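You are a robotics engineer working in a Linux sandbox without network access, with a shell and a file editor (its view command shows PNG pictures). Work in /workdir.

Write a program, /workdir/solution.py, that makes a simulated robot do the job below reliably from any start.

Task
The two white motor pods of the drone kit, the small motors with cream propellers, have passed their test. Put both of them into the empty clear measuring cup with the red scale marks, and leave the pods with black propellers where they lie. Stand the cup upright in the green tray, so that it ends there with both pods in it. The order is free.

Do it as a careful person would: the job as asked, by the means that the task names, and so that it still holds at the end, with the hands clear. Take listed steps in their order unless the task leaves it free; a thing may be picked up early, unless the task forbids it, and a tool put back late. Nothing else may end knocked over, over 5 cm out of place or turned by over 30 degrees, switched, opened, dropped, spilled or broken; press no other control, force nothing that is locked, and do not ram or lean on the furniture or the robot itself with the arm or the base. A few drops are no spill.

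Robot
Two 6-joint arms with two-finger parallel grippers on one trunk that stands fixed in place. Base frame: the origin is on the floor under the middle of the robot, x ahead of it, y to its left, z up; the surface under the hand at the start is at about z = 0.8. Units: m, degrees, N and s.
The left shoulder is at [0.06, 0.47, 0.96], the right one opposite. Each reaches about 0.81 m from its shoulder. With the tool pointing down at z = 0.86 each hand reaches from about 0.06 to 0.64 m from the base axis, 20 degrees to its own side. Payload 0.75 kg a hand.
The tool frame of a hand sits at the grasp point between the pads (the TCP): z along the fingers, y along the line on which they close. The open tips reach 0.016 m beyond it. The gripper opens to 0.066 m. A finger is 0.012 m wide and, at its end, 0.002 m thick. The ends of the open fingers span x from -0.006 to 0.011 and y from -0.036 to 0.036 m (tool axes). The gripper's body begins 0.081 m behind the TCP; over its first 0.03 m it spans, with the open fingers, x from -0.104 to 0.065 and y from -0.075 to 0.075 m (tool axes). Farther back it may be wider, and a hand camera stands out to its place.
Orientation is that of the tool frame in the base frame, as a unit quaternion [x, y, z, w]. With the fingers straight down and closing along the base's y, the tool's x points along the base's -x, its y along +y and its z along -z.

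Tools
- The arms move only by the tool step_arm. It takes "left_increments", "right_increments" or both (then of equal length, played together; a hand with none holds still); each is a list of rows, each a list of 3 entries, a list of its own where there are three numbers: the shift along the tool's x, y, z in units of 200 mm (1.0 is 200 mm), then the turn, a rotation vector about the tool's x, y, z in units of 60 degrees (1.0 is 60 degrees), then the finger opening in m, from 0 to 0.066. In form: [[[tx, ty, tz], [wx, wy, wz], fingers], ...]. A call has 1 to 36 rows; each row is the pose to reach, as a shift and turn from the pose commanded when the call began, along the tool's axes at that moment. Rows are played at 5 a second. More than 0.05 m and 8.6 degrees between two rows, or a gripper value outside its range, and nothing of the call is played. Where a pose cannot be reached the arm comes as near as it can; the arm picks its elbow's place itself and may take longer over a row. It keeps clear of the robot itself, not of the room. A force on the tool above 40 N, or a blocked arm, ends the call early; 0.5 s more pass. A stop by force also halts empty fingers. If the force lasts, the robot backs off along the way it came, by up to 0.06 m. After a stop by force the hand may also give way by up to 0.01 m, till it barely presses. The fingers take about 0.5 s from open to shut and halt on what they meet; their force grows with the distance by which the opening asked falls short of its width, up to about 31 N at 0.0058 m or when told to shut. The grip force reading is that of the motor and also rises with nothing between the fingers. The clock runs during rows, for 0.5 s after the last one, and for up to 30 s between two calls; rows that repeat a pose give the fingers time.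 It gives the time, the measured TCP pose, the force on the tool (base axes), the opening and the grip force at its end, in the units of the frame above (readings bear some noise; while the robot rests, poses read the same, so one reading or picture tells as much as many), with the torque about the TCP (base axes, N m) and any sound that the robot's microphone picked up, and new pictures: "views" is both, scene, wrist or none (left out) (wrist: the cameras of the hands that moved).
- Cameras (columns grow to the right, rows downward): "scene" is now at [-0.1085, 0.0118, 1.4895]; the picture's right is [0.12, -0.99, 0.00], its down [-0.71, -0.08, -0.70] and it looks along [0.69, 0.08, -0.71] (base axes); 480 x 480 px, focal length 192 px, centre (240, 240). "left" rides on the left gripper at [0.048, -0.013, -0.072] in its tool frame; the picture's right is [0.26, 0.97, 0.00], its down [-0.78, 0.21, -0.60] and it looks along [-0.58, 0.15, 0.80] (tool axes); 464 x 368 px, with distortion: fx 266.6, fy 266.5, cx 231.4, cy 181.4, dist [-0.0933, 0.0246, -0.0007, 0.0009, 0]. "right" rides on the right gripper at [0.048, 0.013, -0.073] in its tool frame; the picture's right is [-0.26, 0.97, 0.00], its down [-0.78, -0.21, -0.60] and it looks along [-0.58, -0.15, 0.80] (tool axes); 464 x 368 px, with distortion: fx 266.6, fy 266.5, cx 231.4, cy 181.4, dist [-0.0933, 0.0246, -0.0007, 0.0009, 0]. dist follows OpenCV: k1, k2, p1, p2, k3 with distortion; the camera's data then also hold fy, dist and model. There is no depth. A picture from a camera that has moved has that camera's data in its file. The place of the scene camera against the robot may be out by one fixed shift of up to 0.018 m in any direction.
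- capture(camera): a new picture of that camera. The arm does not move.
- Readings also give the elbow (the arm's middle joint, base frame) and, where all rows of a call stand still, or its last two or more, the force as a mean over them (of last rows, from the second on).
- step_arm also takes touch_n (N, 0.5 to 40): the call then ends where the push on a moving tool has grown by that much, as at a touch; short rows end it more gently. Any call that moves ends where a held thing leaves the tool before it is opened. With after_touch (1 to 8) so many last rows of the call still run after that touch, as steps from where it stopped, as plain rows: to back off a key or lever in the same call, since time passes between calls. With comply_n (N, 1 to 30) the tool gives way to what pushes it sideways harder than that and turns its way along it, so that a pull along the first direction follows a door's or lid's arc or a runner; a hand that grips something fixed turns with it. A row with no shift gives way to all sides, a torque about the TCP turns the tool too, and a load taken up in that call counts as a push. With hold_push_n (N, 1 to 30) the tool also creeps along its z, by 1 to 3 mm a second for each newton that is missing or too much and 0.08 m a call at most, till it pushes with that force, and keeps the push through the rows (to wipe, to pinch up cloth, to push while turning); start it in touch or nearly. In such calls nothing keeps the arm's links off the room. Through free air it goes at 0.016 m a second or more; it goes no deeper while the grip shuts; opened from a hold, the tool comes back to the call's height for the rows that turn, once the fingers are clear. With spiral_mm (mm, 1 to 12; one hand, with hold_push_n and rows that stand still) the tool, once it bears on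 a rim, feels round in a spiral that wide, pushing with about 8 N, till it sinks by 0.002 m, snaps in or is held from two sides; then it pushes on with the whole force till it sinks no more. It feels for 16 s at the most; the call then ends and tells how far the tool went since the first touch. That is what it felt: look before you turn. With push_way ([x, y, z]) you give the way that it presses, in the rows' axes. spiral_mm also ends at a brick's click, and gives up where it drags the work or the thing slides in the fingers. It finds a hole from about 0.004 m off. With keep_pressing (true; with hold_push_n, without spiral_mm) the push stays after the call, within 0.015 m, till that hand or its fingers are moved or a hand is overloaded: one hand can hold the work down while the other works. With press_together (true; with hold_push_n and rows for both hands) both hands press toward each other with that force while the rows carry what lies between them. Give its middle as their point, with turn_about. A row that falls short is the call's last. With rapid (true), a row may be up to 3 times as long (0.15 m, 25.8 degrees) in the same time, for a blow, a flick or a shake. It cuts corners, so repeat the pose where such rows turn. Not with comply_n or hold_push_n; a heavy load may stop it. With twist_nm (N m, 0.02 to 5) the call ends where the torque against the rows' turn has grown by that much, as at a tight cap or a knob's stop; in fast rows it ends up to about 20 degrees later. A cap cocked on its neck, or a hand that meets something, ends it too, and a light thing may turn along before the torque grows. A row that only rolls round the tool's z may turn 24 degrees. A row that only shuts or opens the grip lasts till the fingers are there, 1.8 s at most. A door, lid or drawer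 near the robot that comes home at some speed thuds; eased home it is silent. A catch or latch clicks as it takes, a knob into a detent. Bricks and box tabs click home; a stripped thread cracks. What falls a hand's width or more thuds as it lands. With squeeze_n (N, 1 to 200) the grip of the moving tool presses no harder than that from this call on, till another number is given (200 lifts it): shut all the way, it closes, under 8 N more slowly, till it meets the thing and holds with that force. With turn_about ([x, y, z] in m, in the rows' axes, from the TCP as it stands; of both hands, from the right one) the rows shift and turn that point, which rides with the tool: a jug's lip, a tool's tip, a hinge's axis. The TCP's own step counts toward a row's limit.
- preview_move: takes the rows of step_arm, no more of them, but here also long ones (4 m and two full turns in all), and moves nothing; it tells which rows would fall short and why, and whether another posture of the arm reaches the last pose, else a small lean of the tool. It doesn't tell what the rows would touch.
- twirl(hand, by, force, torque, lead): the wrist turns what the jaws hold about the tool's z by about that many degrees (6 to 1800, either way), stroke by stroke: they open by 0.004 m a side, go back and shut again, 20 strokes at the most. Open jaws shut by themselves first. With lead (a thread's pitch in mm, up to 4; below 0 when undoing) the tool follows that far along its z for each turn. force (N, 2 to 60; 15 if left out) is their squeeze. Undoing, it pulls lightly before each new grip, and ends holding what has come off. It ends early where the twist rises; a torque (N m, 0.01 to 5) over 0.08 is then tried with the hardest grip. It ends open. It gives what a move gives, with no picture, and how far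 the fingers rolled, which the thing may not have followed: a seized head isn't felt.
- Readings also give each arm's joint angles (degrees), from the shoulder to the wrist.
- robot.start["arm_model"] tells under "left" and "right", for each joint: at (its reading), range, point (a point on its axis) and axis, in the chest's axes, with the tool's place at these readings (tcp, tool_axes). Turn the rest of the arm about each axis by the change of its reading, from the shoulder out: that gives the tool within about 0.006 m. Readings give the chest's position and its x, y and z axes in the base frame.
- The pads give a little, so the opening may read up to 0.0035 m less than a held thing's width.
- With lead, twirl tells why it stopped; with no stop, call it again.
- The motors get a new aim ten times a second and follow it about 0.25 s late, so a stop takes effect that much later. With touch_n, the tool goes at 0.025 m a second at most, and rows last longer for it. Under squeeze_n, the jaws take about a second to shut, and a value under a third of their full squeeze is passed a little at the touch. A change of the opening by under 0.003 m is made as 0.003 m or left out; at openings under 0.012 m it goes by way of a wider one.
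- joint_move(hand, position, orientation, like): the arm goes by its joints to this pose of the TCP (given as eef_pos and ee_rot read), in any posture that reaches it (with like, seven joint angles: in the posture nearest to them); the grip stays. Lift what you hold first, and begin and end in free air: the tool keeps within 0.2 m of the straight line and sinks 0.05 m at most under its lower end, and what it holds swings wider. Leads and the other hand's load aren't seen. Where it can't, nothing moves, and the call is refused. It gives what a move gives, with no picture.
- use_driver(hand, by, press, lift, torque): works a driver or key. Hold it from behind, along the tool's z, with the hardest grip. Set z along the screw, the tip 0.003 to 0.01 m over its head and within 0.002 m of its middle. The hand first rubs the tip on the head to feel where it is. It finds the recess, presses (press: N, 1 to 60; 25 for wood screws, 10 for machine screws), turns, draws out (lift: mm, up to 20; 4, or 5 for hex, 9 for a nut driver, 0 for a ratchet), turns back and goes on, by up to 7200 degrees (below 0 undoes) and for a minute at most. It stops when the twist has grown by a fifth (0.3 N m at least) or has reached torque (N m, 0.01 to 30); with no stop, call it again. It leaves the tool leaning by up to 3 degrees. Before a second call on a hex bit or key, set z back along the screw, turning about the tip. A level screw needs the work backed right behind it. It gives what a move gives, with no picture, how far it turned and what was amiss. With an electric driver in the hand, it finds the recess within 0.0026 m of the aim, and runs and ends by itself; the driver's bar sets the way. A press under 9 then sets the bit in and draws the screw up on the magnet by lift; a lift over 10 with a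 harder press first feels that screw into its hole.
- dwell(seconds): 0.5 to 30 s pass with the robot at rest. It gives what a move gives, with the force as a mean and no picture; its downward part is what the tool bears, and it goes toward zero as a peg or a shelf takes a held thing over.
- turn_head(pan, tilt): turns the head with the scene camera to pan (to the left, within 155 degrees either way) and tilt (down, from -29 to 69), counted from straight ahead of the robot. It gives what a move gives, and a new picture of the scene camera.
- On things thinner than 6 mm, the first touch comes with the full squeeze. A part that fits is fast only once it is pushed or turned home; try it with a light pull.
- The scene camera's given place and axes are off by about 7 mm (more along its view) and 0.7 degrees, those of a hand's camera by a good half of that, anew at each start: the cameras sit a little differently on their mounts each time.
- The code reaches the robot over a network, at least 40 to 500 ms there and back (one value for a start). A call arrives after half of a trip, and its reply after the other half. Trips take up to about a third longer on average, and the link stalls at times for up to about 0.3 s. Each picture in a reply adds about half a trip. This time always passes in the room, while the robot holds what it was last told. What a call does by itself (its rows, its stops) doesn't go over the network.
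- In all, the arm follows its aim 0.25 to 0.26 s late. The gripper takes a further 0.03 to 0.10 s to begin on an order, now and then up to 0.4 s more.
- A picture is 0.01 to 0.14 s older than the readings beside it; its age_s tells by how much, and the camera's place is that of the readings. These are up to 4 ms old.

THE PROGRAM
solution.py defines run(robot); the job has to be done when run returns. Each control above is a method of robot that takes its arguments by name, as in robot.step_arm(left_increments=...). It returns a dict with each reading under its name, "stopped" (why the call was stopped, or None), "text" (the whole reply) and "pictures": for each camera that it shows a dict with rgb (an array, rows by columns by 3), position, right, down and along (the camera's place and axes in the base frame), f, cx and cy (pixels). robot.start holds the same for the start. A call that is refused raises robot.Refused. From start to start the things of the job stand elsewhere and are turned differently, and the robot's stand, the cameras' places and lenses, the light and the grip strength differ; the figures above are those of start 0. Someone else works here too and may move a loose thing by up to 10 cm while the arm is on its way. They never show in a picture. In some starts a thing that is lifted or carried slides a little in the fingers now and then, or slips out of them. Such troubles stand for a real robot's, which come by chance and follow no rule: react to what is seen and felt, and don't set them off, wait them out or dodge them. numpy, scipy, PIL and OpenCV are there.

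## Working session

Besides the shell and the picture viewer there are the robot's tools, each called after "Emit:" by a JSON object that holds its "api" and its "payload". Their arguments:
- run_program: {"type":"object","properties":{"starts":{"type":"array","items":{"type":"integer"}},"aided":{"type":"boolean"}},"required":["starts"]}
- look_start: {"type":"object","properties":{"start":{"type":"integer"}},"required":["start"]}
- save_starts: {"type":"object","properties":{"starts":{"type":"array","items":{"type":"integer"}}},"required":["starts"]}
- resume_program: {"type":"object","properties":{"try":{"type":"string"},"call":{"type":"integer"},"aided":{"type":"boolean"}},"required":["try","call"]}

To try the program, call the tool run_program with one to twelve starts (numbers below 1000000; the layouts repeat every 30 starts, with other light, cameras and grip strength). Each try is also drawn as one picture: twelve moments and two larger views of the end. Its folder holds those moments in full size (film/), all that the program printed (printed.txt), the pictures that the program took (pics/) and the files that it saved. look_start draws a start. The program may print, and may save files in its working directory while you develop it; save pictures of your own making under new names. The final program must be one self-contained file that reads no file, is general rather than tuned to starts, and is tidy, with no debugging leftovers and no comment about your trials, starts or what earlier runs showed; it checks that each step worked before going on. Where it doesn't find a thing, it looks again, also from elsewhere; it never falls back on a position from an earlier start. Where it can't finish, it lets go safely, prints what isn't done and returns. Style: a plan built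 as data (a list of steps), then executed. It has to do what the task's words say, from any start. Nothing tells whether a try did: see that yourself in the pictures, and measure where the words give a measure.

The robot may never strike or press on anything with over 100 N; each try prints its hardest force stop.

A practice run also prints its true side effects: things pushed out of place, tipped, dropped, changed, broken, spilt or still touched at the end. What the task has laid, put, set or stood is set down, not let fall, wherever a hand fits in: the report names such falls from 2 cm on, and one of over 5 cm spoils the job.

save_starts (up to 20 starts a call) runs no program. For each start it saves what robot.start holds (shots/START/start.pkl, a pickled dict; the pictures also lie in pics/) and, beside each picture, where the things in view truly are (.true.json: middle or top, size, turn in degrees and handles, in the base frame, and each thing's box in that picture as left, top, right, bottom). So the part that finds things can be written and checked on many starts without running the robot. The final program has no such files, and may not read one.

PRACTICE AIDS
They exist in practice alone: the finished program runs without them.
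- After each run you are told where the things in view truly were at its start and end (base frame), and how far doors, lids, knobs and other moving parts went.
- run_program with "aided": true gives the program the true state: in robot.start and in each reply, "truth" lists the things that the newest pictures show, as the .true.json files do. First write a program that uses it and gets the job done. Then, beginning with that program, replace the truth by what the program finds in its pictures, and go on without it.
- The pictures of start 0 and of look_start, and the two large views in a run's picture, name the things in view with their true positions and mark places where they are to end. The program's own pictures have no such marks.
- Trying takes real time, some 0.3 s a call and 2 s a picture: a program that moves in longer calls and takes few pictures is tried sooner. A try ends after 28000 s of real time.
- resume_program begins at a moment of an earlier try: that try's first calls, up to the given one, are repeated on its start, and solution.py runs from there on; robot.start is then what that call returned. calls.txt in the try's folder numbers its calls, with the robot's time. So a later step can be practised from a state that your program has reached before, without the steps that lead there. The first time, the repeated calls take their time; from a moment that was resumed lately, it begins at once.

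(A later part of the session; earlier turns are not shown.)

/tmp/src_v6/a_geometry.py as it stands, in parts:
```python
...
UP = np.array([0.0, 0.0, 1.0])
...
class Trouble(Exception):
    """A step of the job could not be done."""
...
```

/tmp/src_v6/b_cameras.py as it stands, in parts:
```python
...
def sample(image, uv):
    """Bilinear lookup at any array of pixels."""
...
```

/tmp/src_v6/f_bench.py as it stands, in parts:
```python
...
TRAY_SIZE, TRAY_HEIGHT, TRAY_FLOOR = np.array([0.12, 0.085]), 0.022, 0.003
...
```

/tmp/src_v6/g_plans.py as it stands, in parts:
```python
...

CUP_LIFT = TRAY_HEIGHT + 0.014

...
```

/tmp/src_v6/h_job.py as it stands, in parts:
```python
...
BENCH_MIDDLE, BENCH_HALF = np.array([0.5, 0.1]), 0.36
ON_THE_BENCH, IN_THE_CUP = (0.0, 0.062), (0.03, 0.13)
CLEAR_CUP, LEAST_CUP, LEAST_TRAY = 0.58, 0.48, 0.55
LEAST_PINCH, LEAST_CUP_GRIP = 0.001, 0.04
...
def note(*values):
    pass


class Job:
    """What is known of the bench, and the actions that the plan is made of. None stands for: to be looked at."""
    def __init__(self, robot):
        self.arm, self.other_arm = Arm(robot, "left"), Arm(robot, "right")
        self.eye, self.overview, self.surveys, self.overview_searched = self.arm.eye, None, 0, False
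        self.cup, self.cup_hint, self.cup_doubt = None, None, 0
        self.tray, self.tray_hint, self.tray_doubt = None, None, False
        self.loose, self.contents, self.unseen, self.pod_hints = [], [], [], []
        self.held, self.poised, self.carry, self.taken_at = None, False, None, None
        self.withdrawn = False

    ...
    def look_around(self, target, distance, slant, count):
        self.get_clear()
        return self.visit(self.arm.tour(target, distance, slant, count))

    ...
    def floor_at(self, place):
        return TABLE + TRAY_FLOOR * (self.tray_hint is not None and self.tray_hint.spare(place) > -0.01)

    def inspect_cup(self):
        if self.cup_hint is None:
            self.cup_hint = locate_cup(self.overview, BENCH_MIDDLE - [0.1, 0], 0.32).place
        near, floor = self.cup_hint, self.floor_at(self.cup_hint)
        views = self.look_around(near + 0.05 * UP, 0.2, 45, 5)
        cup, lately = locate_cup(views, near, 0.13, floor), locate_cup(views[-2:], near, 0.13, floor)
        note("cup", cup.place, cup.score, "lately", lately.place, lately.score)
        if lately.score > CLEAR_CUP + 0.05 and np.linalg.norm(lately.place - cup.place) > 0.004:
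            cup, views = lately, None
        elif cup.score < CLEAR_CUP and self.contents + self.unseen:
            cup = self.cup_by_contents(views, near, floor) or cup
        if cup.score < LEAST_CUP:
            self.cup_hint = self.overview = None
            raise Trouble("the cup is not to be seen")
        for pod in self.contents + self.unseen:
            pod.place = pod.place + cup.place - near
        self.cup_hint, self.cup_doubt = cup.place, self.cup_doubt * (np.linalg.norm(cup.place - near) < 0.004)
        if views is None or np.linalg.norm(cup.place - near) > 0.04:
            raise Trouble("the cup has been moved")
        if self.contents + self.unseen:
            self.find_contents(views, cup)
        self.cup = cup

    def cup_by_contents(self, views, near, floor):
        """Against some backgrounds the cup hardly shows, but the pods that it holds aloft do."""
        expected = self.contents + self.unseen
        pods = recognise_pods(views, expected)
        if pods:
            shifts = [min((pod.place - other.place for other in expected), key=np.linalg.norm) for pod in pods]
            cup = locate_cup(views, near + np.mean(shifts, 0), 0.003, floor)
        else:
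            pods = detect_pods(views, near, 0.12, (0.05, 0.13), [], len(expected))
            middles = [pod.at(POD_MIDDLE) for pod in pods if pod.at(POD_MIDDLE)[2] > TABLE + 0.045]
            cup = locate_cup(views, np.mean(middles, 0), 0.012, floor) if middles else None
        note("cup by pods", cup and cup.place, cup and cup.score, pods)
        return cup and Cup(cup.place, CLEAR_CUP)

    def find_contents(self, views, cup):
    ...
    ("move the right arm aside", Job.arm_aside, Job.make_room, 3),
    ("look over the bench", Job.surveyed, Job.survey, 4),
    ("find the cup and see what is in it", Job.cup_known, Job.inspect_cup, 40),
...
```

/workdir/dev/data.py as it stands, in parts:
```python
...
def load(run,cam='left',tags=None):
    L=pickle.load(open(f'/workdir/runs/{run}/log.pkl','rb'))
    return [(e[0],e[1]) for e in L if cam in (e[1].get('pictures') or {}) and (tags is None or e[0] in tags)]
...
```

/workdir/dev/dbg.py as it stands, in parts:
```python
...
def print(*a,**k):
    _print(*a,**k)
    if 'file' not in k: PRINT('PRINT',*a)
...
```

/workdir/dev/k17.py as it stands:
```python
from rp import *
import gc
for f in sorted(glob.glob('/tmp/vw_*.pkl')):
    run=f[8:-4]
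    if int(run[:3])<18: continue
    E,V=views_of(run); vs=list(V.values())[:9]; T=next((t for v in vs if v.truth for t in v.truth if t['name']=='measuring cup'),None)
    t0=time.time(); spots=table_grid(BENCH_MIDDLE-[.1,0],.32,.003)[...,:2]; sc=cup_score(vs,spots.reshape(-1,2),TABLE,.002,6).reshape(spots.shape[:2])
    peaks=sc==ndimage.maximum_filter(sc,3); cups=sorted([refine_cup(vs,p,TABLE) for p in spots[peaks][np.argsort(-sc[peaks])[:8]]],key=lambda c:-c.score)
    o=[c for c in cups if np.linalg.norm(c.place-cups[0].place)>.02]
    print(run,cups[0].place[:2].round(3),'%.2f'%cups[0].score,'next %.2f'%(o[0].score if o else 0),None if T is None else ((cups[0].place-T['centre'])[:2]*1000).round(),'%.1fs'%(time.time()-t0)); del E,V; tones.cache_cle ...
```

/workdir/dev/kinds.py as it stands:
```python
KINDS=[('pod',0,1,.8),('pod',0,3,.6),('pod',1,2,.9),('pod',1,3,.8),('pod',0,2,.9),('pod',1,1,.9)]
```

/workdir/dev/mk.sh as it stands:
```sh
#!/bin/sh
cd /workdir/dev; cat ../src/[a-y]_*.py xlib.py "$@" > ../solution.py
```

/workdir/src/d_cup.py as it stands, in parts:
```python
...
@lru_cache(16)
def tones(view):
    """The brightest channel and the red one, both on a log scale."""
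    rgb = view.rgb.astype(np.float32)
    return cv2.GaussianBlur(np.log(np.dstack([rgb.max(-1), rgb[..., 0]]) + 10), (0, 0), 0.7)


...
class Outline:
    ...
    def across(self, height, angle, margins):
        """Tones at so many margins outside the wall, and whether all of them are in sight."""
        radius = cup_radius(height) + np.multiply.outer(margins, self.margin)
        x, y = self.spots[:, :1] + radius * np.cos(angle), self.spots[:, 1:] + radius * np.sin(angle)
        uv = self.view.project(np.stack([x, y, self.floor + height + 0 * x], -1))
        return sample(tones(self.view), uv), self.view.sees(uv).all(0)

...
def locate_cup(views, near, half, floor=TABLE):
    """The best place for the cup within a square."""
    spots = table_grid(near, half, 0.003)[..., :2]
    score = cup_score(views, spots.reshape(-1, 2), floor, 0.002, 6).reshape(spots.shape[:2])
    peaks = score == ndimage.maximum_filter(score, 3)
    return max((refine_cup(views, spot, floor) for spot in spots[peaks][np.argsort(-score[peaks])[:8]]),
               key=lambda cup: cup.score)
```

View /workdir/start0/pics/000_scene.png

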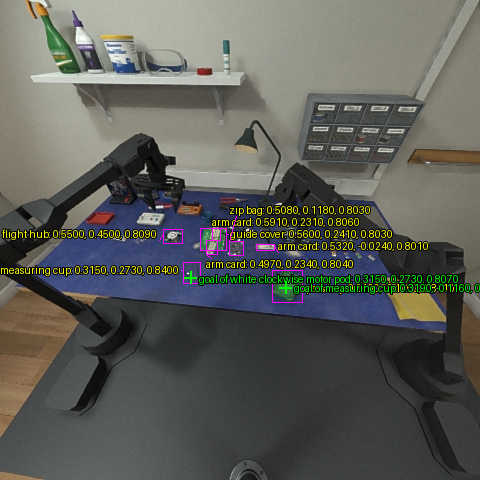

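```bash
cd /workdir; python - <<'EOF'
import json,glob,numpy as np
for n in range(30):
    T={}
    for f in glob.glob(f'/workdir/shots/{n}/pics/*.true.json')+glob.glob(f'/workdir/shots/{n}/*.true.json'):
        d=json.load(open(f)); d=d if isinstance(d,list) else d.get('things',d)
        for t in d:
            if 'centre' in t: T[(t['name'],tuple(t['centre']))]=t
    if n==0:
        print([(t['name'],t['centre'],t.get('size')) for t in T.values() if t['name']!='propeller'])
    c=next((t for t in T.values() if t['name']=='measuring cup'),None); r=next((t for t in T.values() if t['name']=='pass tray'),None)
    if c is None or r is None: print(n,'?',c is None,r is None); continue
    a,b=np.array(c['centre'][:2]),np.array(r['centre'][:2]); out=[]
    for t in T.values():
        if t is c or t is r or 'size' not in t: continue
        p=np.array(t['centre'][:2]); s=np.clip((p-a)@(b-a)/((b-a)@(b-a)),0,1); d=np.linalg.norm(a+s*(b-a)-p)-np.hypot(*t['size'][:2])/2
        if d<.045 and t['centre'][2]>.8: out.append((t['name'],round(float(d),3),round(t['centre'][2]+t['size'][2]/2-.8,3)))
    print(n,a,b,out)
EOF
```

```text
[('measuring cup', [0.315, 0.273, 0.84], [0.06, 0.058, 0.08]), ('pass tray', [0.319, -0.116, 0.811], [0.12, 0.085, 0.022]), ('arm card', [0.497, 0.234, 0.804], [0.088, 0.002, 0.03]), ('hub power key', [0.523, 0.423, 0.806], None), ('arm card', [0.532, -0.024, 0.801], [0.088, 0.002, 0.03]), ('micro plug', [0.478, 0.106, 0.802], [0.015, 0.007, 0.003]), ('guide cover', [0.56, 0.241, 0.803], None), ('build guide', [0.56, 0.241, 0.802], [0.112, 0.15, 0.003]), ('flight hub', [0.55, 0.45, 0.809], [0.076, 0.076, 0.019]), ('parts list', [0.565, 0.239, 0.8], None), ('arm card', [0.591, 0.231, 0.806], [0.088, 0.002, 0.03]), ('zip bag', [0.508, 0.118, 0.803], None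), ('arm card', [0.597, 0.242, 0.804], [0.088, 0.002, 0.03]), ('charging lead', [0.507, 0.12, 0.801], None), ('USB plug', [0.518, 0.124, 0.803], [0.014, 0.029, 0.005])]
0 [0.315 0.273] [ 0.319 -0.116] []
1 [0.384 0.245] [ 0.313 -0.108] []
2 [0.402 0.049] [ 0.261 -0.111] []
3 [0.241 0.231] [ 0.403 -0.12 ] []
4 [0.409 0.111] [ 0.319 -0.179] []
5 [0.321 0.16 ] [ 0.28  -0.006] []
6 [0.288 0.18 ] [0.359 0.022] []
7 [0.353 0.25 ] [ 0.356 -0.114] []
8 [0.418 0.187] [ 0.307 -0.05 ] []
9 [0.395 0.281] [ 0.347 -0.142] []
10 [0.414 0.01 ] [ 0.267 -0.1  ] []
11 [0.227 0.045] [ 0.388 -0.19 ] []
12 [0.248 0.001] [ 0.347 -0.128] []
13 [0.232 0.078] [ 0.425 -0.144] []
14 [0.443 0.131] [0.306 0.015] []
15 [ 0.397 -0.015] [ 0.356 -0.193] []
16 [ 0.307 -0.01 ] [ 0.463 -0.077] []
17 [0.306 0.142] [ 0.334 -0.035] []
18 [0.396 0.15 ] [ 0.298 -0.018] []
19 [0.28  0.162] [ 0.273 -0.132] []
20 [0.277 0.161] [ 0.335 -0.083] []
21 ? False True
22 [0.363 0.116] [ 0.267 -0.033] []
23 [0.272 0.065] [ 0.279 -0.135] []
24 [0.26  0.048] [ 0.267 -0.111] []
25 [0.301 0.2  ] [ 0.31  -0.197] []
26 [0.408 0.08 ] [ 0.332 -0.057] []
27 [0.318 0.014] [ 0.419 -0.136] []
28 [ 0.418 -0.019] [ 0.314 -0.17 ] []
29 [0.353 0.295] [ 0.342 -0.11 ] []
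```

```bash
cd /workdir; python - <<'EOF'
p='src/h_job.py'; s=open(p).read()
def rep(a,b):
    global s
    assert s.count(a)==1,(s.count(a),a); s=s.replace(a,b)
rep("CLEAR_CUP, LEAST_CUP, LEAST_TRAY = 0.58, 0.48, 0.55","CLEAR_CUP, LEAST_CUP, LEAST_TRAY = 0.5, 0.34, 0.55")
rep("self.cup, self.cup_hint, self.cup_doubt = None, None, 0\n        self.tray, self.tray_hint","self.cup, self.cup_hint, self.cup_doubt, self.cup_misses = None, None, 0, 0\n        self.tray, self.tray_hint")
a=s.index("    def inspect_cup(self):"); b=s.index("    def cup_by_contents")
s=s[:a]+'''    def shift_cup(self, place):
        """Take the cup, and the pods with it, to be at this place now."""
        for pod in self.contents + self.unseen:
            pod.place = pod.place + place - self.cup_hint
        if self.cup_hint is not None and np.linalg.norm(place - self.cup_hint) > 0.004:
            self.cup_doubt, self.tray = 0, None
        self.cup_hint = place

    def inspect_cup(self):
        if self.cup_hint is None or self.cup_misses:
            sighted = locate_cup(self.overview, BENCH_MIDDLE - [0.1, 0], 0.32)
            if self.cup_hint is None or sighted.score > CLEAR_CUP:
                self.shift_cup(sighted.place)
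        near, floor = self.cup_hint, self.floor_at(self.cup_hint)
        distance, slant = ((0.2, 45), (0.16, 55), (0.24, 35))[self.cup_misses % 3]
        views = self.look_around(near + 0.05 * UP, distance, slant, 5)
        cup, lately = locate_cup(views, near, 0.13, floor), locate_cup(views[-2:], near, 0.13, floor)
        note("cup", cup.place, cup.score, "lately", lately.place, lately.score)
        if lately.score > CLEAR_CUP and np.linalg.norm(lately.place - cup.place) > 0.004:
            cup, views = lately, None
        elif cup.score < CLEAR_CUP and self.contents + self.unseen:
            cup = self.cup_by_contents(views, near, floor) or cup
        if cup.score < LEAST_CUP:
            self.cup_misses, self.overview = self.cup_misses + 1, None
            raise Trouble("the cup is not to be seen")
        self.cup_misses = 0
        self.shift_cup(cup.place)
        if views is None or np.linalg.norm(cup.place - near) > 0.04 or floor != self.floor_at(cup.place):
            raise Trouble("the cup has been moved")
        if self.contents + self.unseen:
            self.find_contents(views, cup)
        self.cup = cup

'''+s[b:]
rep('("look over the bench", Job.surveyed, Job.survey, 4)','("look over the bench", Job.surveyed, Job.survey, 6)')
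open(p,'w').write(s)
EOF
sed -n 1,330p src/e_pods.py
```

```text
# ---------------------------------------------------------------- the pods
# A pod's frame has its origin at the propeller's hub, z along the shaft and x toward the middle of the guard.

GUARD_RADIUS, GUARD_LEVEL, GUARD_SPAN, BLADE_LEVEL, SLEEVE_LEVEL = 0.034, 0.002, 55.0, -0.0015, -0.028
POD_MIDDLE, POD_BALANCE = np.array([0.015, 0.0, -0.0185]), np.array([0.003, 0.0, -0.018])
BODY = np.array([[-39, 3.9], [-36, 4.6], [-31, 5.1], [-26, 5.4], [-20, 5.5], [-15, 5.7], [-11, 3.7], [-7, 3.7]]) / 1000
LEAST_HELD = 0.2


def guard_arc(degrees):
    a = np.radians(degrees)
    return np.stack([GUARD_RADIUS * np.cos(a), GUARD_RADIUS * np.sin(a), GUARD_LEVEL + 0 * a], -1)


def struts(count):
    t = np.linspace(0.08, 0.96, count)[:, None]
    curve = np.hstack([(1 - t) ** 3, 3 * t * (1 - t) ** 2, 3 * t * t * (1 - t), t ** 3]) @ np.array(
        [[3.2, 6.2, -18.8], [11.3, 9.2, -14.4], [26.0, 14.1, -18.4], [30.0, 15.4, 1.2]]) / 1000
    return [curve, curve * [1, -1, 1]]


def sections(line, width, depth, across=(0.1, 1.0, 0.2)):
    """Elliptic cross-sections along a line: the middle and two half axes of each."""
    way = unit(np.gradient(line, axis=0))
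    second = unit(np.cross(way, across))
    return np.stack([line, np.cross(second, way) * np.reshape(width, (-1, 1)), second * np.reshape(depth, (-1, 1))], 1)


def guard_sections():
    arc = sections(guard_arc(np.linspace(1 - GUARD_SPAN, GUARD_SPAN - 1, 23)), 0.0016, 0.0007, UP)
    return np.concatenate([arc] + [sections(line, 0.0011, 0.0011) for line in struts(11)])


def body_sections():
    level = np.linspace(-0.036, -0.013, 10)
    radius = np.interp(level, BODY[:6, 0], BODY[:6, 1])
    hub = [[-0.001 * UP, 0.0027 * np.eye(3)[n], 0.0027 * np.eye(3)[n - 1]] for n in range(3)]
    return np.concatenate([sections(level[:, None] * UP, radius, radius), hub])


def clamp_sections(toward):
    """The black band round the body, on the side that faces this way."""
    a = np.arctan2(toward[1], toward[0]) + np.radians(np.linspace(-60, 60, 9))
    return sections(np.c_[0.0058 * np.cos(a), 0.0058 * np.sin(a), -0.0227 + 0 * a], 0.0006, 0.0006, UP)


def blade_sections(degrees):
    out = np.linspace(0.006, 0.027, 7)
    width = np.interp(out, [0.006, 0.013, 0.02, 0.027], [0.003, 0.0043, 0.0041, 0.0028])
    blade = sections(np.c_[out, 0 * out, BLADE_LEVEL + 0 * out], width, 0.0005, [0.0, 0.96, -0.28])
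    return np.concatenate([blade @ turn(2, degrees + half).T for half in (0, 180)])


def pod_balls(blade):
    """The pod as small balls (x, y, z, radius); the first 25 are the guard's arc, the last 16 the propeller."""
    out = np.r_[np.linspace(-0.0283, -0.005, 8), np.linspace(0.005, 0.0283, 8)]
    parts = [(guard_arc(np.linspace(-GUARD_SPAN, GUARD_SPAN, 25)), 0.0012), (np.concatenate(struts(13)), 0.0012),
             (BODY[:, :1] * UP, BODY[:, 1]), (-0.001 * UP[None], 0.0026),
             (out[:, None] * turn(2, blade)[:, 0] + BLADE_LEVEL * UP, 0.0022)]
    return np.concatenate([np.c_[middles, np.broadcast_to(radius, len(middles))] for middles, radius in parts])


def climb(score, spread, rounds, count=96):
    """Random search, from zeros, for the few numbers with the best score."""
    chance, mean, scatter = np.random.default_rng(0), np.zeros(len(spread)), np.diag(np.square(spread))
    for _ in range(rounds):
        tries = chance.multivariate_normal(mean, scatter, count, method="eigh")
        best = tries[np.argsort(-score(tries))[:count // 8]]
        scatter, mean = 0.45 * scatter + 0.55 * (best - mean).T @ (best - mean) / len(best), best.mean(0)
    return mean


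@lru_cache(28)
def dark_and_pale(view, blur):
    """Two measures of each pixel: one high for black things, one high for white and cream things."""
    r, g, b = np.moveaxis(view.rgb.astype(np.float32), -1, 0)
    tones = np.stack([-np.log(0.1 * r + 0.4 * g + 0.5 * b + 10), 1.6 * np.log(r + 20) - 0.6 * np.log(b + 20)], -1)
    return cv2.GaussianBlur(tones, (0, 0), 0.55 * blur)


class Pod:
    """A motor pod: its pose, the angle of its propeller, its colour and how well its guard showed."""

    def __init__(self, place, axes, blade=0.0, white=None):
        self.place, self.axes, self.blade, self.white, self.score = place, axes, blade, white, 0.0

    def at(self, local):
        return self.place + local @ self.axes.T

    def balls(self):
        balls = pod_balls(self.blade)
        return np.c_[self.at(balls[:, :3]), balls[:, 3]]

    def copy(self):
        return Pod(self.place, self.axes, self.blade, self.white)

    def carried(self, pose):
        """The same pod, taken from the frame with this pose into the frame around it."""
        return Pod(pose[0] + pose[1] @ self.place, pose[1] @ self.axes, self.blade, self.white)

    def nudged(self, by):
        axes = self.axes @ spin(by[..., 3:] / 0.025)
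        return self.at(POD_MIDDLE) + by[..., :3] - axes @ POD_MIDDLE, axes

    def keep_near(self, spread, point=None):
        """A penalty for poses away from this one, and a stiffer one for moving a point that is held."""
        marks = np.array([[0.0, 0.0, -0.035], [0.02, 0.028, 0.0], [0.02, -0.028, 0.0]])
        if point is not None:
            marks = np.r_[marks, [(point - self.place) @ self.axes] * 6]
        start = self.at(marks)

        def penalty(places, axes):
            moved = np.linalg.norm(places[:, None] + marks @ flipped(axes) - start, axis=-1)
            return 0.008 * np.log1p((moved / spread) ** 2).sum(1)
        return penalty

    def outline(self, view, parts, blur):
        """Points just outside and just inside both edges of each cross-section, as this view sees it."""
        ray = parts[:, 0] - (view.place - self.place) @ self.axes
        across = unit(np.cross(unit(np.cross(parts[:, 1], parts[:, 2])), ray))
        half = np.hypot((across * parts[:, 1]).sum(1), (across * parts[:, 2]).sum(1))
        pixel = blur * np.linalg.norm(ray, axis=1) / view.focal[0]
        inside, outside = np.maximum(half - pixel, 0), np.maximum(half, 0.6 * pixel) + pixel
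        return (parts[:, 0] + np.stack([-outside, -inside, inside, outside])[..., None] * across).astype(np.float32)

    def matcher(self, views, parts, pale, blur):
        """A function that tells for many nudges how well these parts then stand out from their background."""
        outlines = [self.outline(view, parts, blur).reshape(-1, 3) for view in views]

        def match(by):
            places, axes = self.nudged(by)
            total, count = 0.0, 0.0
            for view, outline in zip(views, outlines):
                local = outline @ (flipped(axes) @ view.axes).astype(np.float32)
                local += ((places - view.place) @ view.axes)[:, None]
                uv = view.pixels(local).reshape(len(by), 4, -1, 2)
                tones = sample(dark_and_pale(view, blur), uv)
                tone = np.where(pale, tones[..., 1], tones[..., 0])
                a, b = np.tanh(2 * (tone[:, 1] - tone[:, 0])), np.tanh(2 * (tone[:, 2] - tone[:, 3]))
                seen = view.sees(uv[:, 0]) & view.sees(uv[:, 3])
                total, count = total + ((a + b + 2 * np.minimum(a, b)) / 4 * seen).mean(1), count + seen.mean(1)
            return total / (0.75 * count + 0.25 * max(count.max(), 0.4 * len(views)))
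        return match

    def shows(self, views, parts, pale):
        return float(self.matcher(views, parts, pale, 1)(np.zeros((1, 6)))[0])

    def parts(self):
        parts = guard_sections()
        guard = len(parts)
        if self.white is not None:
            parts = np.concatenate([parts, body_sections(), blade_sections(self.blade)])
        return parts, (np.arange(len(parts)) >= guard) & bool(self.white)

    def fit(self, views, blurs=(2, 1), penalty=lambda places, axes: 0.0):
        for blur in blurs:
            match = self.matcher(views, *self.parts(), blur)
            by = climb(lambda by: match(by) - penalty(*self.nudged(by)), [0.0006 * blur] * 6,
                       7 if len(views) > 3 else 16)
            self.place, self.axes = self.nudged(by)
        self.score = self.shows(views, guard_sections(), False)
        return self

    def is_clear(self, views):
        """Whether guard, body and propeller all show where this pose puts them."""
        rest = self.shows(views, body_sections(), self.white) + self.shows(views, blade_sections(self.blade), self.white)
        return self.score > 0.2 and rest > 0.3 and self.score + rest > 0.65

    def overlaps(self, other):
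        if np.linalg.norm(self.place - other.place) < 0.006:
            return True
        return (cKDTree(other.balls()[:, :3]).query(self.balls()[:60, :3])[0] < 0.003).mean() > 0.35

    def find_blade(self, views, white, angles):
        """The best of these propeller angles for a pod of this colour, and how well it shows."""
        scores = [self.shows(views, blade_sections(angle), white) for angle in angles]
        return float(angles[np.argmax(scores)]), max(scores)

    def find_colour(self, views):
        found = {white: self.find_blade(views, white, np.arange(-90, 90, 6)) for white in (True, False)}
        self.white = max(found, key=lambda white: found[white][1] + self.shows(views, body_sections(), white))
        self.blade, _ = self.find_blade(views, self.white, found[self.white][0] + np.arange(-4, 5, 2))


class Pinched(Pod):
    """A white pod in the tool frame, held by its guard, which can slide and roll between the pads but stays between them."""

    SLACK = np.array([0.0015, 0.0004, 0.001, 0.002, 0.003])

    def __init__(self, pod):
        degrees = np.arange(-GUARD_SPAN, GUARD_SPAN + 1)
        arc = pod.at(guard_arc(degrees))
        nearest = np.argmin(np.abs(arc[:, 0]) + 0.3 * np.abs(arc[:, 2] - TIP + 0.003))
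        flatten = spin(np.cross(pod.axes[:, 2], [0.0, np.sign(pod.axes[1, 2]), 0.0]))
        super().__init__(arc[nearest] * [1, 0, 1] + flatten @ (pod.place - arc[nearest]), flatten @ pod.axes, pod.blade, True)
        self.pinched = degrees[nearest]

    def nudged(self, by):
        pivot, tangent = self.at(guard_arc(self.pinched)), self.axes @ turn(2, self.pinched)[:, 1]
        swing = spin(by[..., 3:4] / 0.03 * np.eye(3)[1]) @ spin(by[..., 4:5] / 0.03 * tangent)
        return pivot + by[..., :3] + swing @ (self.place - pivot), swing @ self.axes

    def follow(self, view):
        """Take the pose that a view, given in the tool frame, shows, if it shows the pod at all."""
        body, total = body_sections(), np.zeros(5)
        parts = [(guard_sections(), False, 2), (clamp_sections((view.place - self.place) @ self.axes), False, 2),
                 (body[:-3], True, 2), (body[-3:], True, 1)]
        for blur in (5, 3, 1.7, 1):
            matchers = [(self.matcher([view], part, pale, blur), weight / 7) for part, pale, weight in parts]

            def match(by):
                return sum(weight * matcher(by) for matcher, weight in matchers)
            total += climb(lambda by: match(total + by) - 0.03 * np.log1p(((total + by) / self.SLACK) ** 2).sum(1),
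                           self.SLACK * blur / 3.5, 9, 160)
        self.score = float(match(total[None])[0])
        if self.score > LEAST_HELD:
            self.place, self.axes = self.nudged(total)


def balls_of(things):
    return np.concatenate([np.zeros((0, 4))] + [thing.balls() for thing in things])


def stands_out(tone, size):
    """By how much things narrower than size pixels rise above what is around them."""
    return cv2.morphologyEx(tone, cv2.MORPH_TOPHAT, cv2.getStructuringElement(cv2.MORPH_ELLIPSE, (size, size)))


def thin_dark_lines(view):
    return np.clip((stands_out(dark_and_pale(view, 1)[..., 0], 7) - 0.06) / 0.4, 0, 1)


def pod_clues(view, known):
    """How much each pixel looks like a guard and like a white body; what belongs to known pods is played down."""
    clues = np.dstack([thin_dark_lines(view), np.clip(stands_out(dark_and_pale(view, 2)[..., 1], 23) / 0.9, 0, 1)])
    return np.where(view.cover(balls_of(known), 0.001)[..., None], np.minimum(clues, np.float32(0.3)), clues)


def guess_pods(views, low, high, known, white, chance):
    """Likely poses of pods in a box: arcs through places that look dark and thin from all sides, with a white body if asked."""
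    step = 0.0013
    grid = np.stack(np.meshgrid(*[np.arange(a, b, step, np.float32) for a, b in zip(low, high)], indexing="ij"), -1)
    total, seen = 0.0, np.float32(0)
    for view in views:
        uv = view.project(grid)
        visible = view.sees(uv)[..., None]
        total, seen = total + visible * sample(pod_clues(view, known), uv), seen + visible
    lines, bodies = np.moveaxis(total / np.maximum(seen + 0.3, 0.5 * len(views) + 1), -1, 0)
    thickest = ndimage.maximum_filter(lines, 3)
    peaks = np.flatnonzero(lines >= thickest - 0.04)
    points = grid.reshape(-1, 3)[peaks[np.argsort(-lines.ravel()[peaks])[:1500]]]
    lines, bodies = np.pad(np.maximum(lines, thickest - 0.15) ** 2, 1), np.pad(white * 0.5 * bodies ** 2, 1)

    def value(volume, spots):
        index = np.clip(np.rint((spots - low) / step).astype(int) + 1, 0, np.array(volume.shape) - 1)
        return volume[index[..., 0], index[..., 1], index[..., 2]]

    pairs = cKDTree(points).query_pairs(0.054, output_type="ndarray")
    a, b = points[pairs[chance.permutation(len(pairs))[:200000]].T]
    half = np.linalg.norm(b - a, axis=1) / 2
    a, b, half = (v[half > 0.018][:40000] for v in (a, b, half))
    y = unit(b - a)
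    first, swing = unit(np.cross(y, chance.normal(size=y.shape))), np.radians(np.arange(0, 360, 15))[:, None, None]
    x = np.cos(swing) * first + np.sin(swing) * np.cross(y, first)
    hubs = (a + b) / 2 - x * np.sqrt(GUARD_RADIUS ** 2 - half ** 2)[:, None]
    x, y, hubs = x.reshape(-1, 3), np.broadcast_to(y, x.shape).reshape(-1, 3), hubs.reshape(-1, 3)
    for degrees, keep in (([-14, 0, 14], 30000), (np.linspace(-40, 40, 15), 1500)):
        score = sum(value(lines, hubs + along * x + across * y) for along, across, _ in guard_arc(np.array(degrees)))
        shaft = (SLEEVE_LEVEL - GUARD_LEVEL) * np.cross(x, y)
        score = score / len(degrees) + np.maximum(value(bodies, hubs + shaft), value(bodies, hubs - shaft))
        x, y, hubs = (v[np.argsort(-score)[:keep]] for v in (x, y, hubs))
    turns = np.array([turn(2, degrees) @ turn(0, flip) for degrees in range(-24, 25, 4) for flip in (0, 180)])
    axes = (np.stack([x, y, np.cross(x, y)], -1)[:, None] @ turns).reshape(-1, 3, 3)
    places = np.repeat(hubs, len(turns), 0) - GUARD_LEVEL * axes[..., 2]
    score = sum(value(lines, places + axes @ point) for point in guard_sections()[:, 0]) / len(guard_sections())
    score += 0.5 * value(bodies, places + SLEEVE_LEVEL * axes[..., 2])
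    score[places[:, 2] + np.minimum(axes[:, 2, 2] * BODY[0, 0], 0) < TABLE - 0.004] = 0
    guesses = []
    while len(guesses) < 12 and len(score) and score.max() > 0:
        best = np.argmax(score)
        guesses.append(Pod(places[best], axes[best]))
        score[(np.linalg.norm(places - places[best], axis=1) < 0.008) & (angle_between(axes, axes[best]) < 22)] = 0
    return guesses


def confirm_pods(views, guesses, known):
    """Those guesses that turn out to be further pods."""
    pods = list(known)
    for pod in sorted((guess.fit(views, (2,)) for guess in guesses), key=lambda pod: -pod.score):
        if pod.score > 0.1 and not any(pod.overlaps(other) for other in pods):
            pod.fit(views, (1,)).find_colour(views)
            if pod.fit(views, (1.5, 1)).is_clear(views) and not any(pod.overlaps(other) for other in pods):
                pods.append(pod)
    return pods[len(known):]


def recognise_pods(views, expected):
    """The pods that show about where they are expected."""
    return confirm_pods(views, [Pod(pod.place, pod.axes).fit(views, (4, 3)) for pod in expected], [])


def detect_pods(views, middle, half, levels, known, most=4):
    """Further pods within a box, apart from those already known."""
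    low, high = np.r_[middle[:2] - half, TABLE + levels[0]], np.r_[middle[:2] + half, TABLE + levels[1]]
    pods, chance, misses = [], np.random.default_rng(0), 0
    while misses < 3 and len(pods) < most:
        found = confirm_pods(views, guess_pods(views, low, high, known + pods, misses != 1, chance), known + pods)
        pods, misses = pods + found, misses + (not found)
    return sorted(pods, key=lambda pod: -pod.score)[:max(most, 0)]
```

```bash
cd /workdir; python - <<'EOF'
def edit(p,*pairs):
    s=open(p).read()
    for a,b in pairs:
        assert s.count(a)==1,(s.count(a),a); s=s.replace(a,b)
    open(p,'w').write(s)
edit('src/h_job.py',(" or floor != self.floor_at(cup.place):",":"),
 ("CLEAR_CUP, LEAST_CUP, LEAST_TRAY = 0.5, 0.34, 0.55","CLEAR_CUP, LEAST_CUP, LEAST_EXPECTED_CUP, LEAST_TRAY = 0.5, 0.34, 0.25, 0.55"),
 ("        if cup.score < LEAST_CUP:\n","        if cup.score < (LEAST_CUP if np.linalg.norm(cup.place - near) > 0.006 else LEAST_EXPECTED_CUP):\n"))
edit('src/d_cup.py',("def tones(view):","def bright_and_red(view):"),("sample(tones(self.view), uv)","sample(bright_and_red(self.view), uv)"),
 ('"""The brightest channel and the red one, both on a log scale."""','"""Two measures of each pixel, on a log scale: its brightest channel and its red one."""'))
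edit('src/g_plans.py',("CUP_LIFT = TRAY_HEIGHT + 0.014","CUP_LIFT = TRAY_HEIGHT + 0.016"))
EOF
cd dev; sed -i 's/tones.cache_clear/bright_and_red.cache_clear/' k17.py
python - <<'EOF'
import pickle
for n in range(30):
    s=pickle.load(open(f'/workdir/shots/{n}/start.pkl','rb')); print(n,int(round(abs(s['left_eef_pos'][0])*1e4))%7,end=' | ')
EOF
```

```text
0 3 | 1 2 | 2 6 | 3 0 | 4 4 | 5 5 | 6 2 | 7 6 | 8 4 | 9 4 | 10 2 | 11 4 | 12 4 | 13 3 | 14 3 | 15 4 | 16 2 | 17 2 | 18 1 | 19 6 | 20 3 | 21 1 | 22 6 | 23 6 | 24 3 | 25 3 | 26 2 | 27 2 | 28 3 | 29 1 | 
```

```bash
cd /workdir/dev; echo "KINDS=[('cup',0,1,.7),('cup',0,2,.5),('cup',0,3,.9),('tray',.025,.012),('tray',0,.022),('tray',.05,.05),('pod',1,3,.8)]" > kinds.py; ./mk.sh dbg.py fault.py kinds.py; python -c "
import ast;ast.parse(open('/workdir/solution.py').read())"
```

```text
(no output)
```

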